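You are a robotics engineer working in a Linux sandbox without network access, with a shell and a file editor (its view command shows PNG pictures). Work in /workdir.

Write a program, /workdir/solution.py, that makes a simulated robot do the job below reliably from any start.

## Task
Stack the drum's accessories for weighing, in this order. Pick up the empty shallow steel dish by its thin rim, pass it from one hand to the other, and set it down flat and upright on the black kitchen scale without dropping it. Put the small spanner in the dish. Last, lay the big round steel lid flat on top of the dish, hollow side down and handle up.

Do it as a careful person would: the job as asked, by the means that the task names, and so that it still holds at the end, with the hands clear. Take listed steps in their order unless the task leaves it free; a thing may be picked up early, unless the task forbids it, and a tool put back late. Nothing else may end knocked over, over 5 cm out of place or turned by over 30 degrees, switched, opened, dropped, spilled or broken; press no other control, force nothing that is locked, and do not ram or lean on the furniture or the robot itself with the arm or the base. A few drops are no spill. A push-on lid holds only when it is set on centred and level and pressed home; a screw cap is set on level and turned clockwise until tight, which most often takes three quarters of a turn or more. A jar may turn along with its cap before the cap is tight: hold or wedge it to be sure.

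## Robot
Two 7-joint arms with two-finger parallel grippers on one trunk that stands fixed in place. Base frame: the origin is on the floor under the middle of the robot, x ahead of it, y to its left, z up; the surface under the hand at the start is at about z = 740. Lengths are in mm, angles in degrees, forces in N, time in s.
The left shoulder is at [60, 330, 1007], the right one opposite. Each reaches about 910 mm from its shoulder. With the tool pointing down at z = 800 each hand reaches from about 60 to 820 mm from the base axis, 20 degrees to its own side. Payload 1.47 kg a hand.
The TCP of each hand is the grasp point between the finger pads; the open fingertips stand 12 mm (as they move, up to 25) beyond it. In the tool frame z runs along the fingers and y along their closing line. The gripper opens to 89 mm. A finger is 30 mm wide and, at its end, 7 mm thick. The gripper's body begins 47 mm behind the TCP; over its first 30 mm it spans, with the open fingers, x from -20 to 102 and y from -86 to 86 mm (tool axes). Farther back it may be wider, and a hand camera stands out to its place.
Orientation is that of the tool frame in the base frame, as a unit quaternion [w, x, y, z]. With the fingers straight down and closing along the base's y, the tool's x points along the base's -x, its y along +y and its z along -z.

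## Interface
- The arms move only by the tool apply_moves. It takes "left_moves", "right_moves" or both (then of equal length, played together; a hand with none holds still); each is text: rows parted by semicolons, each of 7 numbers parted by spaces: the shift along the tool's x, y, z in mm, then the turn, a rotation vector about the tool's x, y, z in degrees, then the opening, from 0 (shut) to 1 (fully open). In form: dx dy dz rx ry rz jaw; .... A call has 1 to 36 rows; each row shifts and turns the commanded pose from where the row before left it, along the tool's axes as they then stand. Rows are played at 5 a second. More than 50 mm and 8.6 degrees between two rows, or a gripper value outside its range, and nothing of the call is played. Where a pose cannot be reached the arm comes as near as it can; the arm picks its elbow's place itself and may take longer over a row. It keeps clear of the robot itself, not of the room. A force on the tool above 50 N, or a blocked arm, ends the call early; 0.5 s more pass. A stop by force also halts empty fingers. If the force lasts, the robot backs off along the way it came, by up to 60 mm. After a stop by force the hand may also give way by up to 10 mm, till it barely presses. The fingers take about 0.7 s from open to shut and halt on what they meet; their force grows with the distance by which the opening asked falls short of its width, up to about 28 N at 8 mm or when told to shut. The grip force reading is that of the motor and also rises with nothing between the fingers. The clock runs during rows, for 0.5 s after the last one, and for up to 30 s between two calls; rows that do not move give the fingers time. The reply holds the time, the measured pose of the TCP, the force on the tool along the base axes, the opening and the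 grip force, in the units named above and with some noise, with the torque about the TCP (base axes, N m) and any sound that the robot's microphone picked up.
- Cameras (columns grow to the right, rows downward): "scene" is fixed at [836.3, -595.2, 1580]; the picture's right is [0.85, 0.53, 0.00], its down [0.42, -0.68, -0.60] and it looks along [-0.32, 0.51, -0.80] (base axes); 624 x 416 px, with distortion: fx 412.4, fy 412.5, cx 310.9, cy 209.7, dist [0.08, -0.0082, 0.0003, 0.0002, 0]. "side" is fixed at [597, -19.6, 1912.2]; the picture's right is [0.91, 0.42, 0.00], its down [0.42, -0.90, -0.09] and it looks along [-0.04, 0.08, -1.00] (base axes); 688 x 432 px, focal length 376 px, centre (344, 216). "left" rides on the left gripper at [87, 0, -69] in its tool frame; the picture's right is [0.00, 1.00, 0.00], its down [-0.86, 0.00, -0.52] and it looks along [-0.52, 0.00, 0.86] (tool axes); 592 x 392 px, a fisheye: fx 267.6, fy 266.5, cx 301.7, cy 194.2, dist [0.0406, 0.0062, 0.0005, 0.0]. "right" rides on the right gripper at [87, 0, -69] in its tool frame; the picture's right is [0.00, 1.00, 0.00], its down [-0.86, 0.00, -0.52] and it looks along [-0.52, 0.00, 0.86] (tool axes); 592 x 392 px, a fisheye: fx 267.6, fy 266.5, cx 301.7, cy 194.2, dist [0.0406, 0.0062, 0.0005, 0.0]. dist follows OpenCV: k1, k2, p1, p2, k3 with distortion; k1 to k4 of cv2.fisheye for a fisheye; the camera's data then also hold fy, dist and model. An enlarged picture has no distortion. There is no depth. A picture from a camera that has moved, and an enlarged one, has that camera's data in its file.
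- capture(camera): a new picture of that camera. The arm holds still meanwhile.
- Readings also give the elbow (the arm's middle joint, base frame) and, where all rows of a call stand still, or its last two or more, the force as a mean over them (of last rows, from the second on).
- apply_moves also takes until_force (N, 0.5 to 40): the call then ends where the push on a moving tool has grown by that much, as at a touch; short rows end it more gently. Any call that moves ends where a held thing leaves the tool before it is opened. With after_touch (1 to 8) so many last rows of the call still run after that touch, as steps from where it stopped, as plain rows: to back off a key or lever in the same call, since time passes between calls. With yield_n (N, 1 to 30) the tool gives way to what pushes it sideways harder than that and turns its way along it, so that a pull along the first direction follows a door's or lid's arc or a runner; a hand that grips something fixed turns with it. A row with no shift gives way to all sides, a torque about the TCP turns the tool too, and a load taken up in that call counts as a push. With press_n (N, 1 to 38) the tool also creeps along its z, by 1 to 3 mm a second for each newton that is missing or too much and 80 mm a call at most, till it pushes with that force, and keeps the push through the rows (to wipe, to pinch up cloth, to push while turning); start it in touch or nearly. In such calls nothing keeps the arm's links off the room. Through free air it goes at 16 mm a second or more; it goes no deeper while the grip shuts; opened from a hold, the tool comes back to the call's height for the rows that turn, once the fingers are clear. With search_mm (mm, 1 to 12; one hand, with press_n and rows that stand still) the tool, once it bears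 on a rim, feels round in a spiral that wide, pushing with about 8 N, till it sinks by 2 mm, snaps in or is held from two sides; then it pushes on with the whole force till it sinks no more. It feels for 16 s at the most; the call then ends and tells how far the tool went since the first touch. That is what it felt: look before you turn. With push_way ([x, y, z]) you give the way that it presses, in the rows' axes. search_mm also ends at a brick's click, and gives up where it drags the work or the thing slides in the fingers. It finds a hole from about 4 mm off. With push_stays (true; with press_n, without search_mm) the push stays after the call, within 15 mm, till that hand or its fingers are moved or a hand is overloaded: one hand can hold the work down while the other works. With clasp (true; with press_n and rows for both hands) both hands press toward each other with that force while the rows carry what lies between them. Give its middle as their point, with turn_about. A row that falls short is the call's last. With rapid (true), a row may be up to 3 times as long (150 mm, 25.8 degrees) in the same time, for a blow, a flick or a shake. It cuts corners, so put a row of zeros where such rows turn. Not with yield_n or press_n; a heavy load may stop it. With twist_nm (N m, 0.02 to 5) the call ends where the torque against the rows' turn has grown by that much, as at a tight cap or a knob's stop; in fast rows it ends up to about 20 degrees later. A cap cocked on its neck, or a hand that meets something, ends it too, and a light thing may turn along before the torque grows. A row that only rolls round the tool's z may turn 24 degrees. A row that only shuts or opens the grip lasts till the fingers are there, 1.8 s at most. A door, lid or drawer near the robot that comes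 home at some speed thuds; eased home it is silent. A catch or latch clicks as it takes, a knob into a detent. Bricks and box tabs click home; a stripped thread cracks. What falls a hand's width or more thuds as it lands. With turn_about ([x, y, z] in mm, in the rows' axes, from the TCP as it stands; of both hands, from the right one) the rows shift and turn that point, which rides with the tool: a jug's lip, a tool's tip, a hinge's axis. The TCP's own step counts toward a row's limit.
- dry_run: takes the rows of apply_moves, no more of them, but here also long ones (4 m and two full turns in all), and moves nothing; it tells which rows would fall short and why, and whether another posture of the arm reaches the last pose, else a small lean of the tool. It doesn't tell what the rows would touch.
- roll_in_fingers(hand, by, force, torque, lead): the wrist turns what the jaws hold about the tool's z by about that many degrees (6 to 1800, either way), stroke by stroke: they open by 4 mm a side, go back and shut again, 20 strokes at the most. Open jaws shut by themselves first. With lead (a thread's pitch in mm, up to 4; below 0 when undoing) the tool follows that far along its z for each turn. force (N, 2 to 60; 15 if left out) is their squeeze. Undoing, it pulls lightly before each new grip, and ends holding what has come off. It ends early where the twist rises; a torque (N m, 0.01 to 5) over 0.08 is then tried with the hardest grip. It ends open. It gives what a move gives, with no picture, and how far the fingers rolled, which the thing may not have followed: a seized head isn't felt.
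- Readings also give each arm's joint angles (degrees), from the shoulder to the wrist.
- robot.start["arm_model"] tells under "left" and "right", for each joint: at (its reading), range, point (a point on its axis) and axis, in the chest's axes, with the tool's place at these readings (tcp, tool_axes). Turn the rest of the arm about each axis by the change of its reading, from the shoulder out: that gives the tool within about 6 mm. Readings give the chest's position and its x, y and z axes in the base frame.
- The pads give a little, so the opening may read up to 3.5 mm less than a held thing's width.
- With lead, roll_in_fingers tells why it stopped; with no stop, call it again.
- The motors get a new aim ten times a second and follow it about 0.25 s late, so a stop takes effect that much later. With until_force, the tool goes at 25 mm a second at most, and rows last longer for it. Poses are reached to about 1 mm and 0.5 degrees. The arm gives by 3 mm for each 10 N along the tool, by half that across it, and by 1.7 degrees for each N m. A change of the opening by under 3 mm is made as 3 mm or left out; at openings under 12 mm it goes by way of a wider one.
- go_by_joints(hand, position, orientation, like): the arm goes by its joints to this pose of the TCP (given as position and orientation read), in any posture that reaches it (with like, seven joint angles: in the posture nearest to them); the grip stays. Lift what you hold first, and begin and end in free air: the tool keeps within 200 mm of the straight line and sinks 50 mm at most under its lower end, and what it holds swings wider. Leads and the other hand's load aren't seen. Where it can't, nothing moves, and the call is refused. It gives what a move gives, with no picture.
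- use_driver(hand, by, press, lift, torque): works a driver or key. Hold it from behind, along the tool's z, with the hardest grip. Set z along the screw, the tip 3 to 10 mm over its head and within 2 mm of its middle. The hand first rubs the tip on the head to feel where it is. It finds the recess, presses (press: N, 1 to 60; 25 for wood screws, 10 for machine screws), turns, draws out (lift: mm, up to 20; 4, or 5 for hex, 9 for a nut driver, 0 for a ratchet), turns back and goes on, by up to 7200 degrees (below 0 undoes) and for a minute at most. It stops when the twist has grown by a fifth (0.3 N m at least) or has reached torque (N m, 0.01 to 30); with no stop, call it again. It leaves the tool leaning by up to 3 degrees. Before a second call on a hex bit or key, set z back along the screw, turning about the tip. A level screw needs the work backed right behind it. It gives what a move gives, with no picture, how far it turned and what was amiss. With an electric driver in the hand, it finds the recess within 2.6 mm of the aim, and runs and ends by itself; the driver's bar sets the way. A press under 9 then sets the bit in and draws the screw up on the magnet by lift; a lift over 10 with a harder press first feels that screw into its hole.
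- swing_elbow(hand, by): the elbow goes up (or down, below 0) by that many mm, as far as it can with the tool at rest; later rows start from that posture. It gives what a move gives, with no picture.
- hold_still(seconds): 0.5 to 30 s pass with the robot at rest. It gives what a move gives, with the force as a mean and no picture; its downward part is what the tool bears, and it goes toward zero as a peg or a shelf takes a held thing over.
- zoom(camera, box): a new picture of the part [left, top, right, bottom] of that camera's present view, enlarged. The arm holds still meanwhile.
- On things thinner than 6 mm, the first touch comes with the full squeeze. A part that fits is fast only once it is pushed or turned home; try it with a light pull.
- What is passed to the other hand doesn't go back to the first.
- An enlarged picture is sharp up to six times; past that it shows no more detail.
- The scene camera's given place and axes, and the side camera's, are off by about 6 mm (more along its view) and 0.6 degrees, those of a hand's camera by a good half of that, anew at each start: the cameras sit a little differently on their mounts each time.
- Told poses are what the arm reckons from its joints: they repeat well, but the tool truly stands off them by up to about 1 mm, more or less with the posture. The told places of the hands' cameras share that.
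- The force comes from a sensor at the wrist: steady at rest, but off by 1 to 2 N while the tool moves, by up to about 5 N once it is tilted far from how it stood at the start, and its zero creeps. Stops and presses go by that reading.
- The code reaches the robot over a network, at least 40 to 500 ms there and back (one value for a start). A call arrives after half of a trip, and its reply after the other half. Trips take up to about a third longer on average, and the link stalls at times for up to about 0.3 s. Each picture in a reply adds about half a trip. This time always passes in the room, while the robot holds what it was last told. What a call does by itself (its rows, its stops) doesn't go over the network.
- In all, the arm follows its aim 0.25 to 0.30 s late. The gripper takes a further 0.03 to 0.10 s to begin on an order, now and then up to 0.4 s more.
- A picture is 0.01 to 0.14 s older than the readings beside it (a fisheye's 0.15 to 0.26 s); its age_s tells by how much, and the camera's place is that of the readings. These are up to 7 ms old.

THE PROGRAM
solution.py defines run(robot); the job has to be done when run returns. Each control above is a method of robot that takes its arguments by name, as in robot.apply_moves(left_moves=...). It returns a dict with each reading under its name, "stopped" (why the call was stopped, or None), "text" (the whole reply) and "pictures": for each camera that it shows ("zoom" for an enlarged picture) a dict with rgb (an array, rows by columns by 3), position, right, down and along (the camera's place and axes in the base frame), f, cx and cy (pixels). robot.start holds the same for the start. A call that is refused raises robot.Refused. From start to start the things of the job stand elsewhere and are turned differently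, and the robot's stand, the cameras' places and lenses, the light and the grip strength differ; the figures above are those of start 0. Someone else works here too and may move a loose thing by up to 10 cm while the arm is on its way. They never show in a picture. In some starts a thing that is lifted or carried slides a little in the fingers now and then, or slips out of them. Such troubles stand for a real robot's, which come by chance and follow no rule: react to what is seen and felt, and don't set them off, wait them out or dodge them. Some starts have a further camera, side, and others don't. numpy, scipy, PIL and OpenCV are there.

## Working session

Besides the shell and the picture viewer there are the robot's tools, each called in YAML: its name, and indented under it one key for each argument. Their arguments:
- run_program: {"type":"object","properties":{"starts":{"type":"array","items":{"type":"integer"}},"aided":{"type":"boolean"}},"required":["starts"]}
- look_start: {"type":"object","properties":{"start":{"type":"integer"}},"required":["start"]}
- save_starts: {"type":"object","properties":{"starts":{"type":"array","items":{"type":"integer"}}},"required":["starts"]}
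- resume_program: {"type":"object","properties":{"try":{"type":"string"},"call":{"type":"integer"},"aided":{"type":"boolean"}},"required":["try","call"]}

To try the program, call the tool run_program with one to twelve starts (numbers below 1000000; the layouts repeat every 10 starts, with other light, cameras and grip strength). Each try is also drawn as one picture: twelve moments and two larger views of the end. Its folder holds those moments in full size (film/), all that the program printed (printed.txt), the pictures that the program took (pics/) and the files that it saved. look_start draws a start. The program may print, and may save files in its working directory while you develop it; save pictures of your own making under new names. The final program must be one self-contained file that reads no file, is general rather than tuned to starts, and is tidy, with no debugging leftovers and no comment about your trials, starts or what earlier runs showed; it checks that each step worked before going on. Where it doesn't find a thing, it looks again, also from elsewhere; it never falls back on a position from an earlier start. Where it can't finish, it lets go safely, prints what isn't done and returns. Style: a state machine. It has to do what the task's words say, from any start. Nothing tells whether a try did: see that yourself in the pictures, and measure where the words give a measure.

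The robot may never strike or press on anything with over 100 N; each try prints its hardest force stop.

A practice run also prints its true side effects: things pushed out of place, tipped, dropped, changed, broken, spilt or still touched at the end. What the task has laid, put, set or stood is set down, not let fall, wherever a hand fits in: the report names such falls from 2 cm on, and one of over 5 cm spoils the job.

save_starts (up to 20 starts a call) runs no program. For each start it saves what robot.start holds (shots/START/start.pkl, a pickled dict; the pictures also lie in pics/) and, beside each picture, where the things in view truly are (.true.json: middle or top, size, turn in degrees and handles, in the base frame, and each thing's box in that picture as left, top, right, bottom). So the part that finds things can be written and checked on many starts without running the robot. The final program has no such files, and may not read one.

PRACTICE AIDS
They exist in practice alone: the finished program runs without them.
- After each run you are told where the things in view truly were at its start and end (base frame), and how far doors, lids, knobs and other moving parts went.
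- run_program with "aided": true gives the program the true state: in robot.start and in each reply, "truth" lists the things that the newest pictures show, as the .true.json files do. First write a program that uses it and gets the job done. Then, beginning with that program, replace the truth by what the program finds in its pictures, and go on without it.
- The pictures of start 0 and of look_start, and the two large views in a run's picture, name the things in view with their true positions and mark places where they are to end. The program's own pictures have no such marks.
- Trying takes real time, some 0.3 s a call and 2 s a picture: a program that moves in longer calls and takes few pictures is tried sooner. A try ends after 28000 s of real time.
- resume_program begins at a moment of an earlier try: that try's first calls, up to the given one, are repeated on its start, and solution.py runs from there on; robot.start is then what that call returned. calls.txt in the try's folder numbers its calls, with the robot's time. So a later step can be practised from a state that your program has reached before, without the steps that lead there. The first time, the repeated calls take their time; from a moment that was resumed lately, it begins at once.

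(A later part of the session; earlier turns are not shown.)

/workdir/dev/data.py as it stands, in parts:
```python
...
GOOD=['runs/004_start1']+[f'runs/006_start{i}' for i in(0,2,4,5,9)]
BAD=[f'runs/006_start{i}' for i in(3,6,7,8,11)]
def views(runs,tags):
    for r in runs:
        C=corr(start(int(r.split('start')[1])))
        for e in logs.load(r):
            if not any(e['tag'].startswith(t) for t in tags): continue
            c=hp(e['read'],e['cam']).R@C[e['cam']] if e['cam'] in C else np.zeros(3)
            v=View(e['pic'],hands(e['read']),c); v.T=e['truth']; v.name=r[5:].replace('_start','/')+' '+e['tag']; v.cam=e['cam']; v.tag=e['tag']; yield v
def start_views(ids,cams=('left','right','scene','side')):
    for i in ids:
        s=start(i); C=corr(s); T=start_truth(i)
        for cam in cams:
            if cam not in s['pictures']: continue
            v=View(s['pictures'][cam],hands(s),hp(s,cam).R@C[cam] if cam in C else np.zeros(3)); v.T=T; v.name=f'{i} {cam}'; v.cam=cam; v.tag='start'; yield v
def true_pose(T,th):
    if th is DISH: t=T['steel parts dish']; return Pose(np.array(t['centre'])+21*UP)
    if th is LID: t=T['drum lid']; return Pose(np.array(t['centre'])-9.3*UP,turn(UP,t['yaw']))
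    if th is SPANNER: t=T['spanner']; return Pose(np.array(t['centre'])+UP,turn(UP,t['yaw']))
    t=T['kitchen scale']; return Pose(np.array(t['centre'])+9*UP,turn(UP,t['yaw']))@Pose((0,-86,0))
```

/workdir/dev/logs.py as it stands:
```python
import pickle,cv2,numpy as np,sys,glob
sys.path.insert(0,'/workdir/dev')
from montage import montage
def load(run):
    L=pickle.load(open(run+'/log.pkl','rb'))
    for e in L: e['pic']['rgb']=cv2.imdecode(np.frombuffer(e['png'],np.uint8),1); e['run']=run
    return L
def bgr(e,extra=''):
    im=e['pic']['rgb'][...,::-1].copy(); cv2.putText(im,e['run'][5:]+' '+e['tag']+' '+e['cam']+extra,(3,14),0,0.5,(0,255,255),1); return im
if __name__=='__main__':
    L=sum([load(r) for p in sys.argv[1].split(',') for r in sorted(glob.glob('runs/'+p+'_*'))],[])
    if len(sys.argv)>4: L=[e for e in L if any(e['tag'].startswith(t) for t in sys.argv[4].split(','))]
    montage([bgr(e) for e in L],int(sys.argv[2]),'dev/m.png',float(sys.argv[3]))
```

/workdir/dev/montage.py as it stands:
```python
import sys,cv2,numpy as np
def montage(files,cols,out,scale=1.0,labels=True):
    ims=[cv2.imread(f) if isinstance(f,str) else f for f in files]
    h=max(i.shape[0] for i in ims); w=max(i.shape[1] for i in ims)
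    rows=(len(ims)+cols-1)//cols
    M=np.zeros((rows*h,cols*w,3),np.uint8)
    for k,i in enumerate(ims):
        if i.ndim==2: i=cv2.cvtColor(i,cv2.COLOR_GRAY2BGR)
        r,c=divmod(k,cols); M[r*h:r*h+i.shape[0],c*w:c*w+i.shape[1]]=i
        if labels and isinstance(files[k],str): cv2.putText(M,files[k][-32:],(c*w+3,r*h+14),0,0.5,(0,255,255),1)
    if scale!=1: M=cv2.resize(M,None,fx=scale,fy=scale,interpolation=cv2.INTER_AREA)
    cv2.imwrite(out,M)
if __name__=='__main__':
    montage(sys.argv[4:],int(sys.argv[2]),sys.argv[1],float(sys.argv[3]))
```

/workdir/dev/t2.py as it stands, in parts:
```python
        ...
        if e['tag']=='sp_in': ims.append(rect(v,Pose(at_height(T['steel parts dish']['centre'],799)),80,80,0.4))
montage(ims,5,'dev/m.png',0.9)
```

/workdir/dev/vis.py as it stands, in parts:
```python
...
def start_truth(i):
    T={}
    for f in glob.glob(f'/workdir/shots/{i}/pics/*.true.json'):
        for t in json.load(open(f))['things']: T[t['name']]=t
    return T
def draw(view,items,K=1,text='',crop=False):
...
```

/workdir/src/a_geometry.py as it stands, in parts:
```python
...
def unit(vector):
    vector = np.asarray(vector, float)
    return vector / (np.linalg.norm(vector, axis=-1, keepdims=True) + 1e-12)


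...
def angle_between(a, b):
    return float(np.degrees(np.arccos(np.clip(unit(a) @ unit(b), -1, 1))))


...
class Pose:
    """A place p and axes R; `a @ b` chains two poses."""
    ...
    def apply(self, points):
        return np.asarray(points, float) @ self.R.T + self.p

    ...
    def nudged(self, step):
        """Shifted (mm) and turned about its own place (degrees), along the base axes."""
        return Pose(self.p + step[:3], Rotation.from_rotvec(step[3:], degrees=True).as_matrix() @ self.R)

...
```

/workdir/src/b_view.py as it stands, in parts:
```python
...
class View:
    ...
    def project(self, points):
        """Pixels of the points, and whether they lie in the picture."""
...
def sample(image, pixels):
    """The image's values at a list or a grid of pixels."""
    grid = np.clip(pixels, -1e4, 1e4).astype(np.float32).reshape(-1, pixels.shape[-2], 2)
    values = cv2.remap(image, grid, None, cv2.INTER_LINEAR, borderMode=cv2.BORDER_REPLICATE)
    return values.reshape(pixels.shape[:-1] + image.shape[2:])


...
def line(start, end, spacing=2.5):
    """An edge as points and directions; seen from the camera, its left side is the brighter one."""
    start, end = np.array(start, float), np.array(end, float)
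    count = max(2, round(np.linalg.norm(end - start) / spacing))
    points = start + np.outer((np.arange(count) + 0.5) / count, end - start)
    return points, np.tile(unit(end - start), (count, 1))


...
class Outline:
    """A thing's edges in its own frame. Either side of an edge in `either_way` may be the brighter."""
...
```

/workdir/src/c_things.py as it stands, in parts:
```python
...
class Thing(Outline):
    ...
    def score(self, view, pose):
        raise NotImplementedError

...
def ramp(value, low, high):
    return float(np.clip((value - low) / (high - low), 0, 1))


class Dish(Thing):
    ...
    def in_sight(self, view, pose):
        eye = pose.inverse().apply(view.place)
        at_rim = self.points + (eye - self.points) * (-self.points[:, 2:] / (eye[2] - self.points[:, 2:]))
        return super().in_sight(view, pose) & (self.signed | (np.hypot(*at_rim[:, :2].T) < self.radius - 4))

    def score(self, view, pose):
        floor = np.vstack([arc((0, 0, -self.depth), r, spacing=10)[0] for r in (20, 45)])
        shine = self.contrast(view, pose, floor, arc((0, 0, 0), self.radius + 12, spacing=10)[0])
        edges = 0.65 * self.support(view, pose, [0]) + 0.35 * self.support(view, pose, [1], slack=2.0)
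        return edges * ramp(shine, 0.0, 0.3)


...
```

```bash
cd /workdir && cat > dev/t7.py <<'EOF'
from vis import *
import collections
D=pickle.load(open('dev/sp.pkl','rb'))
def sc(e):
    parts,sides,ends,lv=e[4:8]
    return (np.mean(parts)+min(parts[:2]))/2*ramp(min(*sides,*ends),0.05,0.3)
G=collections.defaultdict(list)
for e in D: G[e[0],e[1],e[2]].append(e)
R=collections.defaultdict(list)
for k,L in G.items():
    tp=max([e for e in L if e[3]],key=sc,default=None); fp=max([e for e in L if not e[3]],key=sc,default=None)
    R[k[1:] if k[2]=='start' else k[2]].append((tp,fp,L[0]))
f=lambda e:'%s %.2f parts %s sides %s ends %s lv %s at %s seen %.2f'%(e[0],sc(e),np.round(e[4],2).tolist(),np.round(e[5],2).tolist(),np.round(e[6],2).tolist(),e[7],e[8][:2].round(),e[13])
for k,L in R.items():
    print(k,'TP',' '.join('%d'%(100*sc(a[0])) if a[0] else ('MISS' if a[2][12]>.9 else '-') for a in L))
    for a in sorted([a for a in L if a[0] and a[2][12]>.9],key=lambda a:sc(a[0]))[:3]: print('     low',f(a[0]))
    for a in sorted([a for a in L if a[1]],key=lambda a:-sc(a[1]))[:3]: print('     FP ',f(a[1]))
EOF
python3 dev/t7.py
```

```text
('left', 'start') TP 0 53 94 0 0 0 0 96 96 0 0 43 5 0 93 0 0 95 95 0 0 96 0 0 93 34 0 91 97 0 7 54 95 92 86 0 0 94 96 0
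     low 0 left 0.00 parts [0.96, 0.91, 0.87, 0.96] sides [0.87, 0.92] ends [-0.09, 0.76] lv [4.2 4.2 4.3] at [543.  93.] seen 1.00
     low 3 left 0.00 parts [0.96, 0.97, 0.86, 0.84] sides [0.79, 0.86] ends [0.02, 0.81] lv [4.1 4.2 4.3] at [380. -15.] seen 1.00
     low 4 left 0.00 parts [0.98, 0.97, 0.77, 0.95] sides [0.81, 0.72] ends [-0.07, 0.48] lv [4.1 4.1 4.2] at [440. -12.] seen 1.00
     FP  30 left 0.82 parts [0.87, 0.98, 0.6, 0.61] sides [0.4, 0.52] ends [0.45, 0.42] lv [4.6 4.7 4.8] at [606. 434.] seen 1.00
     FP  28 left 0.80 parts [0.9, 0.95, 0.36, 0.57] sides [0.51, 0.31] ends [0.56, 0.43] lv [4.4 4.5 4.6] at [611. 489.] seen 1.00
     FP  17 left 0.79 parts [0.94, 0.91, 0.54, 0.31] sides [0.33, 0.52] ends [0.39, 0.73] lv [4.5 4.6 4.8] at [600. 524.] seen 1.00
('right', 'start') TP 74 0 22 10 59 0 95 7 0 96 85 96 66 23 64 0 95 11 0 97 0 83 91 1 92 0 95 66 73 97 0 8 15 91 53 9 95 47 4 97
     low 1 right 0.00 parts [0.97, 0.96, 0.93, 0.89] sides [0.91, 0.58] ends [-0.11, 1.14] lv [4.2 4.2 4.4] at [ 445. -170.] seen 1.00
     low 5 right 0.00 parts [0.96, 0.96, 0.88, 0.87] sides [0.92, 0.86] ends [1.03, -0.28] lv [3.9 4.  4. ] at [ 401. -248.] seen 1.00
     low 8 right 0.00 parts [0.96, 0.94, 0.89, 0.91] sides [0.62, 0.68] ends [-0.07, 1.18] lv [4.1 4.2 4.2] at [ 509. -230.] seen 1.00
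     FP  37 right 0.77 parts [0.96, 0.85, 0.48, 0.42] sides [0.65, 0.51] ends [0.4, 0.42] lv [3.8 3.8 4. ] at [ 345. -189.] seen 1.00
     FP  6 right 0.76 parts [0.95, 0.85, 0.4, 0.49] sides [0.47, 0.3] ends [0.57, 0.97] lv [3.8 4.3 4.7] at [589. 320.] seen 1.00
     FP  14 right 0.76 parts [0.97, 0.82, 0.58, 0.52] sides [0.52, 0.37] ends [0.3, 0.77] lv [4.3 4.4 4.4] at [384.  39.] seen 1.00
('scene', 'start') TP 26 39 96 91 29 0 94 0 20 93 96 95 0 0 5 MISS 94 61 86 97 93 93 16 96 93 MISS 43 0 7 0 70 22 0 0 31 0 33 96 0 94
     low 5 scene 0.00 parts [0.91, 0.78, 0.45, 0.0] sides [0.63, 0.49] ends [-0.03, 0.05] lv [4.1 4.1 4.2] at [ 395. -259.] seen 1.00
     low 7 scene 0.00 parts [0.98, 0.92, 0.52, 0.53] sides [0.74, 0.54] ends [0.52, 0.02] lv [4.3 4.3 4.4] at [ 564. -227.] seen 1.00
     low 12 scene 0.00 parts [0.94, 0.92, 0.84, 0.08] sides [0.63, 0.57] ends [-0.63, 0.69] lv [4.1 4.2 4.2] at [484.  72.] seen 1.00
     FP  2 scene 0.81 parts [0.9, 0.94, 0.57, 0.57] sides [0.31, 0.93] ends [0.3, 0.56] lv [3.9 4.4 4.4] at [446.   5.] seen 1.00
     FP  25 scene 0.77 parts [0.91, 0.88, 0.49, 0.35] sides [0.55, 0.3] ends [0.76, 0.77] lv [4.3 4.5 5.1] at [669. 253.] seen 1.00
     FP  22 scene 0.75 parts [0.87, 0.88, 0.48, 0.31] sides [0.3, 0.3] ends [0.67, 0.79] lv [4.8 5.  5.2] at [693. 349.] seen 1.00
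scale TP 0 3 0 0 - 0 - - 0 29 -
     low 004/1 scale 0.00 parts [0.98, 0.94, 0.8, 0.62] sides [0.88, 0.26] ends [0.0, 0.91] lv [4.5 4.8 5.1] at [ 444. -167.] seen 1.00
     low 006/9 scale 0.00 parts [0.94, 0.98, 0.64, 0.65] sides [0.8, 0.75] ends [0.76, -0.38] lv [4.3 4.3 4.4] at [430.  96.] seen 1.00
     low 006/7 scale 0.00 parts [0.95, 0.98, 0.91, 0.55] sides [0.92, 1.08] ends [0.8, -0.4] lv [4.2 4.3 4.3] at [ 564. -219.] seen 1.00
     FP  004/1 scale 0.84 parts [0.98, 0.94, 0.56, 0.77] sides [0.48, 0.29] ends [0.59, 0.31] lv [4.7 4.8 5.1] at [589. 432.] seen 1.00
     FP  006/5 scale 0.74 parts [0.98, 0.92, 0.64, 0.62] sides [0.44, 0.27] ends [0.65, 0.6] lv [4.4 4.5 4.8] at [645. 428.] seen 1.00
     FP  006/11 scale 0.72 parts [0.81, 0.85, 0.49, 0.38] sides [0.33, 0.61] ends [0.49, 1.11] lv [4.1 5.  5.1] at [581. 223.] seen 1.00
dish_far TP - 0 - - 0 - 0 - 0 0 -
     low 006/3 dish_far 0.00 parts [0.98, 0.98, 0.95, 0.51] sides [1.23, 1.13] ends [0.0, 1.03] lv [4.2 4.2 4.3] at [376. -21.] seen 0.90
     low 006/7 dish_far 0.00 parts [0.97, 0.97, 0.69, 0.83] sides [0.86, 0.89] ends [0.97, -0.2] lv [4.3 4.4 4.4] at [ 561. -218.] seen 1.00
     low 006/8 dish_far 0.00 parts [0.98, 0.97, 0.89, 0.95] sides [0.84, 0.99] ends [-0.69, 1.0] lv [4.3 4.4 4.4] at [ 510. -230.] seen 1.00
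     FP  006/9 dish_far 0.39 parts [0.59, 0.89, 0.46, 0.26] sides [0.22, 0.44] ends [0.31, 0.64] lv [4.1 4.3 4.5] at [ 602. -104.] seen 1.00
     FP  006/4 dish_far 0.37 parts [0.77, 0.99, 0.53, 0.43] sides [0.18, 1.48] ends [0.58, 1.08] lv [4.2 4.4 5. ] at [539.  38.] seen 1.00
     FP  006/2 dish_far 0.25 parts [0.46, 0.43, 0.33, 0.4] sides [0.2, 0.22] ends [0.28, 0.68] lv [4.8 4.8 4.9] at [ 572. -297.] seen 1.00
sp_far TP 0 1 0 53 0 0 - 0 0 - -
     low 004/1 sp_far 0.00 parts [0.98, 0.98, 0.83, 0.96] sides [0.78, 0.4] ends [-0.17, 0.6] lv [4.3 4.3 4.4] at [ 442. -170.] seen 1.00
     low 006/2 sp_far 0.00 parts [0.98, 0.99, 0.89, 0.97] sides [1.1, 0.99] ends [-0.13, 0.69] lv [4.3 4.3 4.4] at [469.  88.] seen 1.00
     low 006/5 sp_far 0.00 parts [0.93, 0.98, 0.61, 0.63] sides [0.92, 0.8] ends [1.02, -0.8] lv [3.9 4.  4.1] at [ 403. -248.] seen 1.00
     FP  006/4 sp_far 0.76 parts [0.84, 0.96, 0.5, 0.41] sides [0.35, 0.85] ends [0.39, 1.17] lv [3.8 4.3 4.9] at [498. 312.] seen 1.00
     FP  006/6 sp_far 0.71 parts [0.8, 0.96, 0.33, 0.39] sides [0.3, 0.62] ends [0.54, 0.55] lv [4.2 4.7 5. ] at [538. 300.] seen 1.00
     FP  006/9 sp_far 0.42 parts [0.94, 0.61, 0.45, 0.34] sides [0.68, 0.22] ends [0.45, 0.96] lv [4.3 4.7 5.2] at [576. 353.] seen 1.00
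sp_near TP 8 28 0 71 0 0 - 0 0 - -
     low 006/2 sp_near 0.00 parts [0.96, 0.98, 0.85, 0.57] sides [1.08, 0.99] ends [-0.28, 0.7] lv [4.  4.1 4.2] at [469.  88.] seen 1.00
     low 006/5 sp_near 0.00 parts [0.86, 0.96, 0.18, 0.64] sides [0.81, 0.71] ends [0.93, -1.23] lv [3.8 3.9 4.2] at [ 402. -247.] seen 1.00
     low 006/9 sp_near 0.00 parts [0.92, 0.97, 0.41, 0.66] sides [0.75, 0.74] ends [1.06, -0.76] lv [4.2 4.2 4.3] at [428.  94.] seen 1.00
     FP  006/4 sp_near 0.47 parts [0.56, 0.48, 0.65, 0.15] sides [0.57, 0.4] ends [0.58, 1.23] lv [4.3 4.6 4.8] at [545.  48.] seen 0.98
     FP  006/2 sp_near 0.41 parts [0.5, 0.39, 0.65, 0.14] sides [0.47, 0.62] ends [0.55, 1.95] lv [3.9 4.2 4.5] at [606. -26.] seen 1.00
     FP  006/5 sp_near 0.18 parts [0.58, 0.65, 0.13, 0.59] sides [0.3, 0.74] ends [0.56, 0.13] lv [4.2 4.2 4.6] at [557.  65.] seen 1.00
sp_at TP 87 0 60 47 0 94 - 0 0 - -
     low 006/0 sp_at 0.00 parts [0.97, 0.88, 0.92, 0.98] sides [1.26, 1.24] ends [-0.8, 0.94] lv [3.9 4.  4.2] at [543.  96.] seen 1.00
     low 006/5 sp_at 0.00 parts [0.82, 0.91, 0.07, 0.63] sides [1.21, 0.95] ends [0.93, -0.5] lv [3.5 3.7 4. ] at [ 402. -247.] seen 1.00
     low 006/6 sp_at 0.00 parts [0.98, 0.94, 0.92, 0.96] sides [1.62, 1.61] ends [-0.8, 0.93] lv [3.7 3.9 4.2] at [408.  49.] seen 1.00
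     FP  006/5 sp_at 0.13 parts [0.81, 0.72, 0.22, 0.16] sides [0.78, 0.42] ends [0.29, 0.1] lv [3.6 3.9 4.2] at [ 393. -220.] seen 1.00
     FP  006/8 sp_at 0.12 parts [0.53, 0.51, 0.21, 0.53] sides [0.13, 0.44] ends [1.1, 0.11] lv [4.1 4.2 4.4] at [ 665. -463.] seen 1.00
     FP  006/4 sp_at 0.09 parts [0.68, 0.41, 0.02, 0.11] sides [0.99, 0.99] ends [0.12, 0.83] lv [3.5 3.8 4.1] at [415. -13.] seen 1.00
lid_far TP MISS MISS MISS MISS MISS MISS MISS MISS MISS MISS MISS
     FP  006/6 lid_far 0.92 parts [0.96, 0.96, 0.9, 0.67] sides [0.69, 0.67] ends [0.36, 0.78] lv [4. 4. 4.] at [437. -63.] seen 1.00
     FP  006/5 lid_far 0.66 parts [0.65, 0.85, 0.61, 0.54] sides [0.66, 0.57] ends [0.33, 0.56] lv [4.2 4.4 4.6] at [558. -68.] seen 1.00
     FP  006/3 lid_far 0.21 parts [0.52, 0.51, 0.5, 0.72] sides [0.15, 0.15] ends [1.07, 0.16] lv [4.8 4.9 5. ] at [331. 347.] seen 1.00
survey TP - 0 0 - 15 0 75 - - -
     low 006/2 survey 0.00 parts [0.98, 0.99, 0.91, 0.94] sides [1.06, 1.01] ends [-0.33, 0.68] lv [4.2 4.2 4.3] at [469.  92.] seen 1.00
     low 006/4 survey 0.00 parts [0.98, 0.98, 0.83, 0.84] sides [0.93, 0.8] ends [0.0, 0.45] lv [4.1 4.2 4.2] at [437. -16.] seen 1.00
     low 006/3 survey 0.00 parts [0.98, 0.98, 0.93, 0.04] sides [0.88, 0.96] ends [-0.29, 0.81] lv [4.1 4.1 4.2] at [378. -16.] seen 1.00
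     FP  006/9 survey 0.58 parts [0.68, 0.89, 0.17, 0.17] sides [0.4, 1.15] ends [0.32, 0.61] lv [3.8 4.1 5.1] at [537. 334.] seen 1.00
     FP  006/11 survey 0.56 parts [0.94, 0.78, 0.3, 0.06] sides [0.85, 0.29] ends [0.26, 0.58] lv [4.4 4.6 5.1] at [590. 473.] seen 1.00
     FP  006/2 survey 0.56 parts [0.86, 0.94, 0.55, 0.56] sides [0.61, 0.25] ends [0.22, 1.01] lv [4.4 4.5 4.9] at [573. 545.] seen 1.00
```

```bash
cd /workdir && cat > dev/t8.py <<'EOF'
from data import *
ims=[]
for v in list(views(GOOD+BAD,['sp_far','sp_near','sp_held','sp_over','sp_in'])):
    P=true_pose(v.T,SPANNER)
    if SPANNER.in_sight(v,P).mean()<.3: continue
    xs,ys=np.arange(-80,80,1/3),np.arange(22,-22,-1/3)
    g=np.stack([*np.meshgrid(xs,ys),np.zeros((len(ys),len(xs)))],-1)
    im=sample(v.picture['rgb'][...,::-1].astype(np.float32),v.project(P.apply(g))[0]).astype(np.uint8).copy()
    for p in SPANNER.points[::2]: cv2.circle(im,(int((p[0]+80)*3),int((22-p[1])*3)),1,(0,255,0),-1)
    cv2.putText(im,v.name,(3,14),0,0.45,(0,255,255),1); ims.append((v.tag,im))
montage([i for _,i in sorted(ims,key=lambda a:a[0])],4,'dev/m.png',1)
EOF
python3 dev/t8.py
```

```text
(no output)
```

View /workdir/dev/m.png

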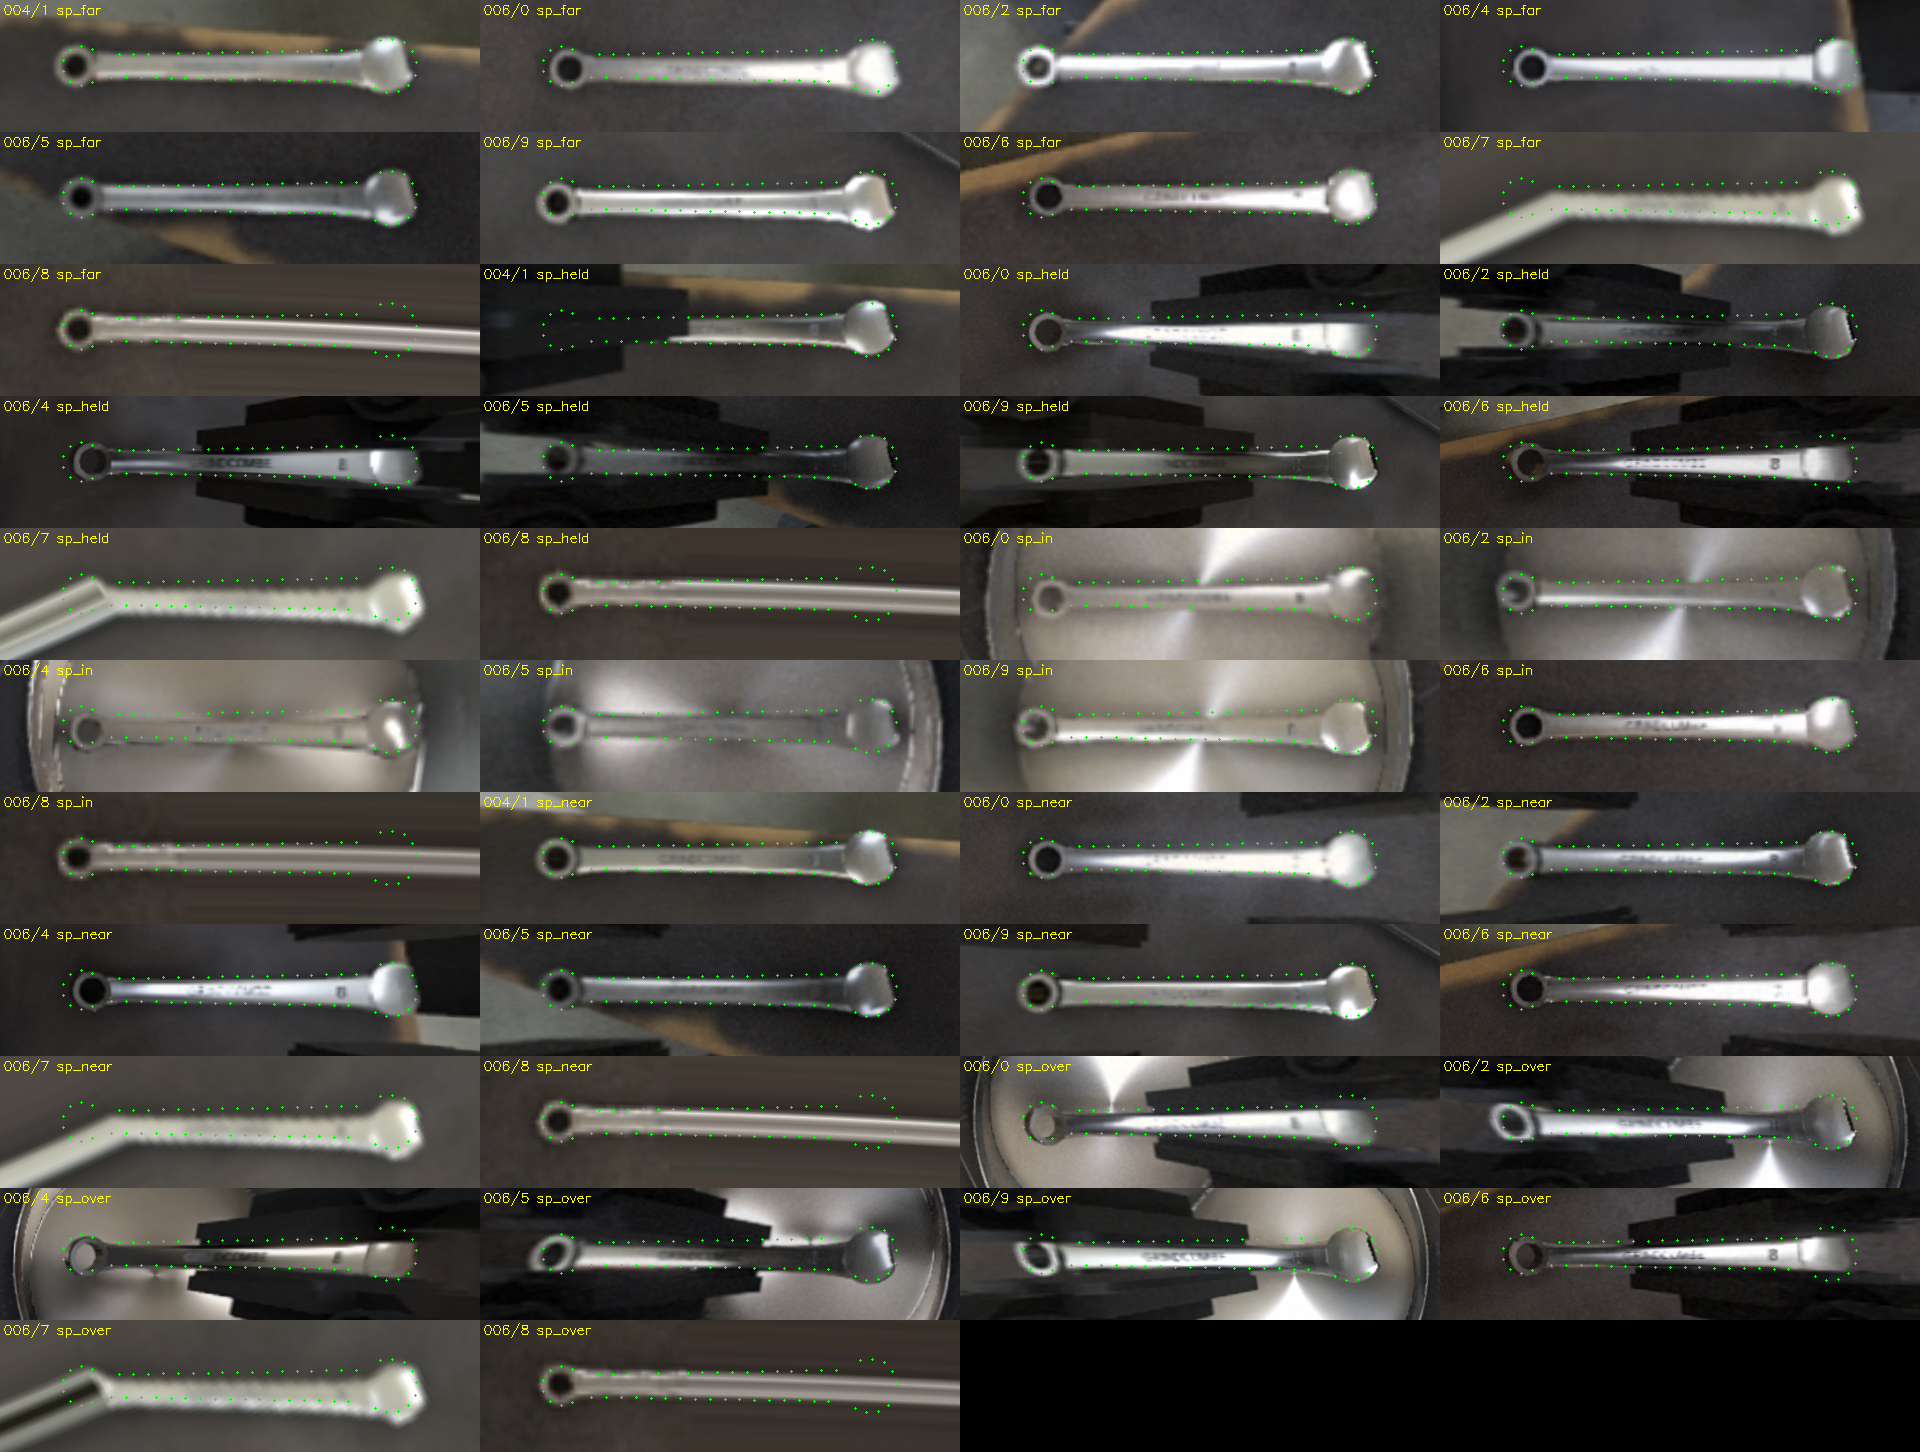

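```bash
cd /workdir && cat > dev/t9.py <<'EOF'
from data import *
rng=np.random.default_rng(0)
for v in views(GOOD,['dish_','sp_over','sp_in','sp_set']):
    P=true_pose(v.T,DISH)
    F=DISH.fit(v,Pose(P.p+[2,-2,0]),[8,8,8,8,8,.01],6)
    res=[]
    for mm,deg,reach in((4,4,8),(8,8,8),(8,8,16),(15,15,16)):
        ok=0; worst=0
        for k in range(8):
            G=P.nudged(np.r_[unit(rng.normal(size=3))*mm,unit(rng.normal(size=2))*deg,0])
            f=DISH.fit(v,G,[8,8,8,8,8,.01],reach); good=np.linalg.norm(f.p-F.p)<2.5 and angle_between(f.R[:,2],F.R[:,2])<2
            ok+=good
            if not good: worst=max(worst,DISH.score(v,f))
        res.append('%d/%.2f'%(ok,worst))
    print('%-22s'%v.name,v.cam[0],'score %.2f'%DISH.score(v,F),F.p-P.p,'tilt %.1f/%.1f'%(F.tilt,v.T['steel parts dish']['tilt']),res)
EOF
python3 dev/t9.py
```

```text
004/1 dish_far         r score 0.95 [-1.1 -0.4  1. ] tilt 0.4/0.0 ['8/0.00', '8/0.00', '8/0.00', '6/0.53']
004/1 dish_near        r score 0.95 [-0.9  0.  -0.2] tilt 0.6/0.0 ['8/0.00', '8/0.00', '8/0.00', '5/0.50']
004/1 dish_at          r score 0.93 [-0.8  0.2 -0.8] tilt 0.6/0.0 ['8/0.00', '7/0.54', '8/0.00', '4/0.71']
004/1 dish_held        r score 0.86 [-0.9  0.3 -0.5] tilt 0.3/0.0 ['8/0.00', '8/0.00', '8/0.00', '1/0.50']
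004/1 dish_held        r score 0.80 [-1.2 -0.  -1.4] tilt 0.3/0.0 ['8/0.00', '5/0.78', '8/0.00', '5/0.41']
004/1 dish_offer       l score 0.85 [-0.4  1.5 -1.1] tilt 0.7/1.0 ['8/0.00', '8/0.00', '8/0.00', '8/0.00']
004/1 dish_offer_at    l score 0.74 [-0.4  0.5 -1.2] tilt 0.9/1.0 ['8/0.00', '7/0.49', '8/0.00', '0/0.50']
004/1 dish_held        l score 0.80 [-1.2  0.  -2.4] tilt 0.3/1.0 ['8/0.00', '5/0.80', '7/0.81', '2/0.49']
004/1 dish_set         l score 0.88 [-1.   0.7 -1.4] tilt 0.4/0.0 ['8/0.00', '5/0.85', '8/0.00', '7/0.65']
004/1 dish_on          l score 0.89 [-0.6  1.3 -0.6] tilt 0.4/0.0 ['8/0.00', '8/0.00', '8/0.00', '8/0.00']
004/1 sp_over          r score 0.88 [-0.3  0.9 -0.4] tilt 0.5/0.0 ['8/0.00', '8/0.00', '8/0.00', '4/0.57']
004/1 sp_set           r score 0.90 [ 0.8  1.1 -1. ] tilt 0.6/0.0 ['8/0.00', '7/0.41', '7/0.37', '4/0.82']
004/1 sp_in            r score 0.78 [1.4 1.  0.1] tilt 0.4/0.0 ['8/0.00', '7/0.70', '8/0.00', '8/0.00']
006/0 dish_far         r score 0.87 [ 0.7 -1.2  0.6] tilt 1.1/0.0 ['8/0.00', '8/0.00', '8/0.00', '8/0.00']
006/0 dish_far         r score 0.95 [-0.6 -2.7  1.3] tilt 0.1/0.0 ['8/0.00', '8/0.00', '8/0.00', '6/0.52']
006/0 dish_near        r score 0.96 [ 0.1 -2.3  0.3] tilt 0.1/0.0 ['8/0.00', '8/0.00', '8/0.00', '6/0.54']
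006/0 dish_at          r score 0.95 [ 0.  -1.8 -0.4] tilt 0.3/0.0 ['8/0.00', '7/0.52', '8/0.00', '4/0.55']
006/0 dish_held        r score 0.89 [-0.  -1.4 -0.8] tilt 0.6/1.0 ['8/0.00', '5/0.50', '8/0.00', '4/0.54']
006/0 dish_held        r score 0.80 [ 0.3 -0.9 -0.6] tilt 0.7/1.0 ['8/0.00', '5/0.63', '8/0.00', '2/0.46']
006/0 dish_offer       l score 0.83 [-0.4  2.   0.2] tilt 0.5/1.0 ['8/0.00', '8/0.00', '8/0.00', '6/0.49']
006/0 dish_offer_at    l score 0.79 [-0.6  1.4 -0.8] tilt 0.2/1.0 ['8/0.00', '6/0.61', '6/0.43', '1/0.56']
006/0 dish_held        l score 0.85 [-0.4 -1.3 -2. ] tilt 0.3/1.0 ['8/0.00', '6/0.68', '8/0.00', '3/0.81']
006/0 dish_set         l score 0.89 [-0.1  0.4 -1.1] tilt 0.4/0.0 ['8/0.00', '4/0.77', '8/0.00', '2/0.76']
006/0 dish_on          l score 0.77 [-0.4  1.6  0.3] tilt 0.3/0.0 ['8/0.00', '8/0.00', '8/0.00', '8/0.00']
006/0 sp_over          l score 0.92 [ 1.   0.4 -0.4] tilt 0.5/0.0 ['8/0.00', '7/0.59', '8/0.00', '5/0.55']
006/0 sp_set           l score 0.91 [ 1.   0.4 -0.9] tilt 0.4/0.0 ['8/0.00', '4/0.82', '8/0.00', '2/0.78']
006/0 sp_in            l score 0.87 [0.9 0.4 0.4] tilt 0.4/0.0 ['8/0.00', '8/0.00', '8/0.00', '8/0.00']
006/2 dish_far         r score 0.90 [ 1.1  0.  -0.1] tilt 1.2/0.0 ['8/0.00', '8/0.00', '8/0.00', '8/0.00']
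006/2 dish_far         r score 0.96 [-1.4 -0.1  0.5] tilt 0.3/0.0 ['8/0.00', '8/0.00', '8/0.00', '6/0.55']
006/2 dish_near        r score 0.77 [-1.5  1.6  2. ] tilt 7.4/0.0 ['4/0.94', '3/0.93', '0/0.93', '0/0.93']
006/2 dish_near        r score 0.96 [-1.1  0.7  0. ] tilt 0.4/0.0 ['8/0.00', '8/0.00', '8/0.00', '6/0.58']
006/2 dish_at          r score 0.96 [-1.2  0.6 -0.8] tilt 0.4/0.0 ['8/0.00', '7/0.57', '8/0.00', '1/0.70']
006/2 dish_held        r score 0.91 [-0.5  0.8 -1. ] tilt 0.4/0.0 ['8/0.00', '8/0.00', '8/0.00', '2/0.78']
006/2 dish_held        r score 0.88 [-0.7  0.9 -1.7] tilt 0.1/1.0 ['8/0.00', '7/0.61', '8/0.00', '3/0.62']
006/2 dish_offer       l score 0.83 [-0.2  1.3 -0.2] tilt 0.5/1.0 ['8/0.00', '8/0.00', '8/0.00', '6/0.65']
006/2 dish_offer_at    l score 0.76 [-0.7  0.5 -0.5] tilt 0.6/1.0 ['8/0.00', '7/0.47', '8/0.00', '1/0.67']
006/2 dish_held        l score 0.81 [-1.1 -0.8 -1.8] tilt 0.1/1.0 ['8/0.00', '5/0.64', '8/0.00', '0/0.52']
006/2 dish_set         l score 0.87 [-1.1 -0.3 -1.5] tilt 0.4/0.0 ['8/0.00', '5/0.73', '8/0.00', '4/0.66']
006/2 dish_on          l score 0.78 [-0.4  1.2  0.4] tilt 0.2/0.0 ['8/0.00', '8/0.00', '8/0.00', '8/0.00']
006/2 sp_over          l score 0.92 [ 0.9 -0.2 -0.1] tilt 0.6/0.0 ['8/0.00', '7/0.52', '8/0.00', '4/0.56']
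006/2 sp_set           l score 0.92 [ 0.9  0.8 -1. ] tilt 0.4/0.0 ['8/0.00', '5/0.82', '7/0.60', '3/0.64']
006/2 sp_in            l score 0.86 [0.9 0.3 0.3] tilt 0.5/0.0 ['8/0.00', '8/0.00', '8/0.00', '8/0.00']
006/4 dish_far         r score 0.89 [ 0.3 -1.2 -0.3] tilt 1.2/0.0 ['8/0.00', '8/0.00', '8/0.00', '8/0.00']
006/4 dish_far         r score 0.96 [-1.9  0.1  1.2] tilt 0.4/0.0 ['8/0.00', '8/0.00', '8/0.00', '8/0.00']
006/4 dish_near        r score 0.96 [-1.7  0.4  0. ] tilt 0.6/0.0 ['8/0.00', '8/0.00', '8/0.00', '7/0.50']
006/4 dish_at          r score 0.93 [-1.7  0.6 -0.6] tilt 0.6/0.0 ['8/0.00', '8/0.00', '8/0.00', '4/0.56']
006/4 dish_held        r score 0.89 [-2.2  0.1  0.3] tilt 0.3/1.0 ['8/0.00', '8/0.00', '8/0.00', '5/0.44']
006/4 dish_held        r score 0.81 [-1.9 -1.   0. ] tilt 0.3/1.0 ['8/0.00', '5/0.65', '7/0.46', '3/0.61']
006/4 dish_offer       l score 0.82 [-1.6  0.2  0.4] tilt 0.9/1.0 ['8/0.00', '8/0.00', '8/0.00', '6/0.47']
006/4 dish_offer_at    l score 0.73 [-1.5 -0.  -0.3] tilt 1.2/1.0 ['8/0.00', '7/0.47', '8/0.00', '3/0.49']
006/4 dish_held        l score 0.82 [-1.5  0.  -0.5] tilt 1.1/1.0 ['8/0.00', '6/0.64', '8/0.00', '1/0.55']
006/4 dish_set         l score 0.85 [-1.5 -1.5 -1.6] tilt 1.1/0.0 ['8/0.00', '4/0.69', '7/0.60', '1/0.57']
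006/4 dish_on          l score 0.77 [-1.5  0.3  1.1] tilt 0.6/0.0 ['8/0.00', '8/0.00', '8/0.00', '8/0.00']
006/4 sp_over          r score 0.91 [ 0.2 -0.9 -0.5] tilt 0.6/0.0 ['8/0.00', '8/0.00', '8/0.00', '2/0.57']
006/4 sp_set           r score 0.92 [ 0.8 -0.9 -0.9] tilt 0.5/0.0 ['8/0.00', '3/0.64', '8/0.00', '2/0.86']
006/4 sp_in            r score 0.91 [-0.3 -1.3 -0.5] tilt 0.7/0.0 ['8/0.00', '8/0.00', '8/0.00', '8/0.00']
006/5 dish_far         r score 0.88 [-0.6  0.5  0.5] tilt 0.9/0.0 ['8/0.00', '8/0.00', '8/0.00', '8/0.00']
006/5 dish_far         r score 0.96 [-0.4 -0.8  1.5] tilt 0.1/0.0 ['8/0.00', '8/0.00', '8/0.00', '6/0.51']
006/5 dish_near        r score 0.96 [-0.1 -0.3  0.1] tilt 0.1/0.0 ['8/0.00', '8/0.00', '8/0.00', '8/0.00']
006/5 dish_at          r score 0.91 [-0.1  0.7 -0.6] tilt 0.2/0.0 ['8/0.00', '5/0.58', '8/0.00', '0/0.81']
006/5 dish_held        r score 0.89 [ 0.2  0.1 -0.4] tilt 0.5/1.0 ['8/0.00', '7/0.46', '6/0.70', '3/0.70']
006/5 dish_held        r score 0.75 [-1.1  0.4  0. ] tilt 0.3/0.0 ['8/0.00', '6/0.59', '8/0.00', '1/0.46']
006/5 dish_offer       l score 0.83 [-1.1  2.2 -0.6] tilt 0.7/0.0 ['8/0.00', '7/0.53', '8/0.00', '6/0.57']
006/5 dish_offer_at    l score 0.76 [-0.3  1.2 -0.8] tilt 1.0/0.0 ['8/0.00', '6/0.53', '8/0.00', '1/0.50']
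006/5 dish_held        l score 0.82 [-0.9  2.  -0. ] tilt 0.8/1.0 ['8/0.00', '5/0.66', '8/0.00', '3/0.83']
006/5 dish_set         l score 0.87 [-0.9  0.3 -1.7] tilt 0.6/0.0 ['8/0.00', '6/0.68', '8/0.00', '5/0.81']
006/5 dish_on          l score 0.77 [-0.4  1.5  0.8] tilt 0.4/0.0 ['8/0.00', '8/0.00', '8/0.00', '8/0.00']
006/5 sp_over          r score 0.89 [ 0.2  0.3 -0.2] tilt 0.2/0.0 ['8/0.00', '6/0.59', '8/0.00', '5/0.50']
006/5 sp_set           r score 0.93 [ 0.5  0.  -0.4] tilt 0.2/0.0 ['8/0.00', '6/0.86', '8/0.00', '3/0.84']
006/5 sp_in            r score 0.90 [-0.7  1.  -0.2] tilt 0.8/0.0 ['8/0.00', '8/0.00', '8/0.00', '8/0.00']
006/9 dish_far         r score 0.88 [-0.2 -0.1 -0.2] tilt 1.1/0.0 ['8/0.00', '8/0.00', '8/0.00', '8/0.00']
006/9 dish_far         r score 0.95 [-0.8 -0.1  1.1] tilt 0.3/0.0 ['8/0.00', '8/0.00', '8/0.00', '8/0.00']
006/9 dish_near        r score 0.96 [-0.8  0.3 -0.1] tilt 0.3/0.0 ['8/0.00', '8/0.00', '8/0.00', '8/0.00']
006/9 dish_at          r score 0.93 [-0.7  0.8 -1.1] tilt 0.4/0.0 ['8/0.00', '8/0.00', '8/0.00', '6/0.72']
006/9 dish_held        r score 0.88 [-1.2  0.8 -0.9] tilt 0.3/1.0 ['8/0.00', '6/0.80', '8/0.00', '3/0.56']
006/9 dish_held        r score 0.87 [-0.7 -0.1 -0.5] tilt 0.3/0.0 ['8/0.00', '6/0.83', '8/0.00', '4/0.68']
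006/9 dish_offer       l score 0.83 [ 0.4 -0.4  1.7] tilt 1.1/0.0 ['8/0.00', '8/0.00', '8/0.00', '5/0.57']
006/9 dish_offer_at    l score 0.74 [0.3 0.1 0.6] tilt 1.3/1.0 ['8/0.00', '6/0.55', '7/0.44', '2/0.54']
006/9 dish_held        l score 0.88 [-0.7 -0.3  0.4] tilt 0.4/1.0 ['8/0.00', '6/0.88', '7/0.72', '3/0.86']
006/9 dish_set         l score 0.89 [-0.9 -0.3 -0. ] tilt 0.9/0.0 ['8/0.00', '6/0.72', '8/0.00', '2/0.59']
006/9 dish_on          l score 0.80 [-1.3 -0.6  1.9] tilt 0.9/0.0 ['8/0.00', '8/0.00', '8/0.00', '7/0.55']
006/9 sp_over          l score 0.93 [ 0.   0.4 -0.1] tilt 0.8/0.0 ['8/0.00', '7/0.68', '8/0.00', '5/0.54']
006/9 sp_set           l score 0.92 [ 0.2 -0.1 -0.8] tilt 0.7/0.0 ['8/0.00', '3/0.83', '7/0.54', '2/0.78']
006/9 sp_in            l score 0.87 [-0.4  0.7  0.4] tilt 0.4/0.0 ['8/0.00', '8/0.00', '8/0.00', '8/0.00']
```

```bash
cd /workdir && cat > dev/t10.py <<'EOF'
from data import *
for i in range(10):
    T=start_truth(i)
    print(i,'; '.join('%s %s %s y%d'%(k,[int(a) for a in t.get('centre',t.get('top'))],[int(a) for a in t['size']],t.get('yaw',0)) for k,t in T.items() if 'size' in t and not k.startswith(('kitchen scale ','drum lid','spanner','steel'))and t.get('centre',t.get('top'))[0]<1050))
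rng=np.random.default_rng(0)
for v in views(GOOD,['lid_']):
    P=true_pose(v.T,LID); out=[]
    for k in range(4):
        G=P.nudged(np.r_[unit(rng.normal(size=3))*5,unit(rng.normal(size=2))*(8 if k else 0),0])
        F=LID.fit(v,G,[15,15,12,8,8,.01],16); out.append('%.1f/%.1f/%.2f'%(np.linalg.norm(F.p-P.p),F.tilt,LID.score(v,F)))
    print('%-22s'%v.name,out)
EOF
python3 dev/t10.py
```

```text
0 kitchen scale [690, 10, 749] [170, 220, 18] y-90
1 kitchen scale [690, -40, 749] [170, 220, 18] y-90
2 kitchen scale [690, -40, 749] [170, 220, 18] y-90
3 kitchen scale [590, -40, 749] [170, 220, 18] y-90
4 kitchen scale [640, 10, 749] [170, 220, 18] y-90
5 kitchen scale [640, 10, 749] [170, 220, 18] y-90
6 kitchen scale [640, -40, 749] [170, 220, 18] y-90
7 kitchen scale [640, -40, 749] [170, 220, 18] y-90
8 kitchen scale [640, -40, 749] [170, 220, 18] y-90
9 kitchen scale [590, 10, 749] [170, 220, 18] y-90
004/1 lid_far          ['3.4/2.0/0.97', '3.9/2.3/0.97', '3.9/2.3/0.97', '11.8/10.8/0.97']
004/1 lid_near         ['0.3/0.3/0.97', '0.3/0.3/0.97', '0.4/0.2/0.97', '0.4/0.3/0.97']
004/1 lid_at           ['0.5/0.1/0.98', '0.5/0.1/0.98', '0.5/0.1/0.98', '0.5/0.2/0.98']
004/1 lid_held         ['1.6/0.3/0.90', '1.7/0.3/0.89', '1.6/0.3/0.89', '1.6/0.3/0.90']
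004/1 lid_over         ['1.1/0.3/0.89', '1.1/0.3/0.89', '1.1/0.3/0.89', '1.1/0.3/0.89']
004/1 lid_set          ['0.4/0.2/0.90', '0.4/0.2/0.90', '0.4/0.3/0.90', '0.4/0.3/0.90']
004/1 lid_on           ['1.9/1.0/0.97', '2.1/1.1/0.97', '1.8/0.9/0.97', '2.0/1.1/0.97']
006/0 lid_far          ['2.2/0.2/0.94', '2.2/0.2/0.94', '2.2/0.2/0.94', '2.2/0.1/0.94']
006/0 lid_near         ['0.7/0.3/0.96', '0.8/0.3/0.96', '0.8/0.3/0.96', '0.7/0.3/0.96']
006/0 lid_at           ['0.5/0.4/0.95', '0.6/0.3/0.95', '0.6/0.4/0.95', '0.5/0.5/0.95']
006/0 lid_held         ['1.2/0.3/0.88', '1.2/0.4/0.88', '1.2/0.3/0.88', '1.2/0.4/0.88']
006/0 lid_over         ['1.1/0.0/0.92', '1.1/0.0/0.92', '1.0/0.0/0.92', '1.1/0.0/0.92']
006/0 lid_set          ['0.4/0.3/0.91', '0.5/0.2/0.91', '0.4/0.3/0.91', '0.3/0.3/0.91']
006/0 lid_on           ['2.5/0.4/0.98', '2.6/0.5/0.98', '2.7/0.6/0.98', '2.5/0.5/0.98']
006/2 lid_far          ['1.1/0.2/0.91', '1.1/0.2/0.91', '1.2/0.1/0.91', '1.1/0.2/0.91']
006/2 lid_near         ['0.5/0.3/0.96', '0.5/0.4/0.96', '0.5/0.4/0.96', '0.5/0.4/0.96']
006/2 lid_at           ['0.8/0.2/0.89', '0.8/0.1/0.89', '0.7/0.2/0.89', '0.8/0.1/0.89']
006/2 lid_held         ['0.8/0.2/0.75', '0.8/0.2/0.75', '0.8/0.1/0.75', '0.8/0.1/0.75']
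006/2 lid_over         ['1.0/0.4/0.91', '1.0/0.4/0.91', '1.0/0.4/0.90', '1.0/0.4/0.90']
006/2 lid_set          ['0.8/0.3/0.92', '0.8/0.3/0.92', '0.8/0.3/0.92', '0.8/0.3/0.92']
006/2 lid_on           ['1.9/0.6/0.97', '1.9/0.7/0.97', '2.0/0.8/0.97', '1.8/0.5/0.97']
006/4 lid_far          ['2.8/0.8/0.97', '2.8/0.7/0.97', '2.8/0.7/0.97', '2.8/0.7/0.97']
006/4 lid_near         ['1.9/0.5/0.98', '1.9/0.5/0.98', '1.9/0.5/0.98', '1.8/0.5/0.98']
006/4 lid_at           ['1.6/0.5/0.98', '1.6/0.4/0.98', '1.6/0.5/0.98', '1.5/0.5/0.98']
006/4 lid_held         ['1.2/0.6/0.85', '1.2/0.5/0.85', '1.1/0.6/0.85', '1.2/0.6/0.85']
006/4 lid_over         ['1.9/0.8/0.93', '1.9/0.8/0.93', '1.9/0.8/0.92', '1.9/0.8/0.93']
006/4 lid_set          ['1.1/0.7/0.92', '1.1/0.8/0.92', '1.1/0.8/0.92', '1.1/0.7/0.92']
006/4 lid_on           ['2.1/1.2/0.97', '2.0/1.1/0.97', '2.2/1.0/0.97', '2.1/1.0/0.97']
006/5 lid_far          ['1.2/0.8/0.97', '1.2/0.8/0.97', '1.3/0.8/0.98', '1.3/0.8/0.97']
006/5 lid_near         ['1.1/0.4/0.98', '1.1/0.5/0.98', '1.1/0.5/0.98', '1.1/0.5/0.98']
006/5 lid_at           ['1.1/0.3/0.97', '1.1/0.3/0.97', '1.1/0.3/0.97', '1.0/0.4/0.97']
006/5 lid_held         ['1.5/0.2/0.94', '1.5/0.2/0.94', '1.5/0.2/0.94', '1.5/0.2/0.94']
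006/5 lid_over         ['1.8/0.2/0.92', '1.8/0.3/0.92', '1.8/0.3/0.92', '1.8/0.2/0.92']
006/5 lid_set          ['0.8/0.3/0.92', '0.8/0.3/0.92', '0.8/0.2/0.92', '0.8/0.3/0.92']
006/5 lid_on           ['1.9/1.0/0.97', '1.8/1.0/0.97', '14.5/13.4/0.97', '2.0/0.9/0.97']
006/9 lid_far          ['2.3/0.9/0.89', '2.3/0.9/0.89', '2.3/0.9/0.89', '2.3/0.8/0.89']
006/9 lid_near         ['0.8/1.0/0.92', '0.9/0.9/0.92', '0.8/1.0/0.92', '0.8/1.0/0.92']
006/9 lid_at           ['0.6/0.7/0.89', '0.7/0.6/0.89', '0.6/0.7/0.89', '0.6/0.7/0.89']
006/9 lid_held         ['1.3/0.9/0.80', '1.3/0.9/0.80', '1.3/0.9/0.80', '1.3/0.9/0.80']
006/9 lid_over         ['1.2/0.6/0.95', '1.2/0.6/0.95', '1.1/0.6/0.95', '1.2/0.6/0.95']
006/9 lid_set          ['0.6/0.6/0.93', '0.6/0.6/0.93', '0.6/0.6/0.93', '0.6/0.6/0.93']
006/9 lid_on           ['2.2/0.9/0.98', '2.4/0.9/0.98', '2.3/0.9/0.98', '2.2/1.0/0.98']
```

```bash
cd /workdir && cat > dev/t11.py <<'EOF'
from data import *
ims=[]
for v in start_views([0,1,2],('right','scene','side')):
    items=[]
    for z,col in((740,(0,255,0)),(860,(0,0,255))):
        o=Outline([line((800,-450,z),(800,-100,z),10),line((800,-100,z),(950,-100,z),10)]); items.append((o,Pose((0,0,0)),col))
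    ims.append(draw(v,items,1,v.name))
montage(ims,3,'dev/m.png',0.9)
EOF
python3 dev/t11.py
```

```text
(no output)
```

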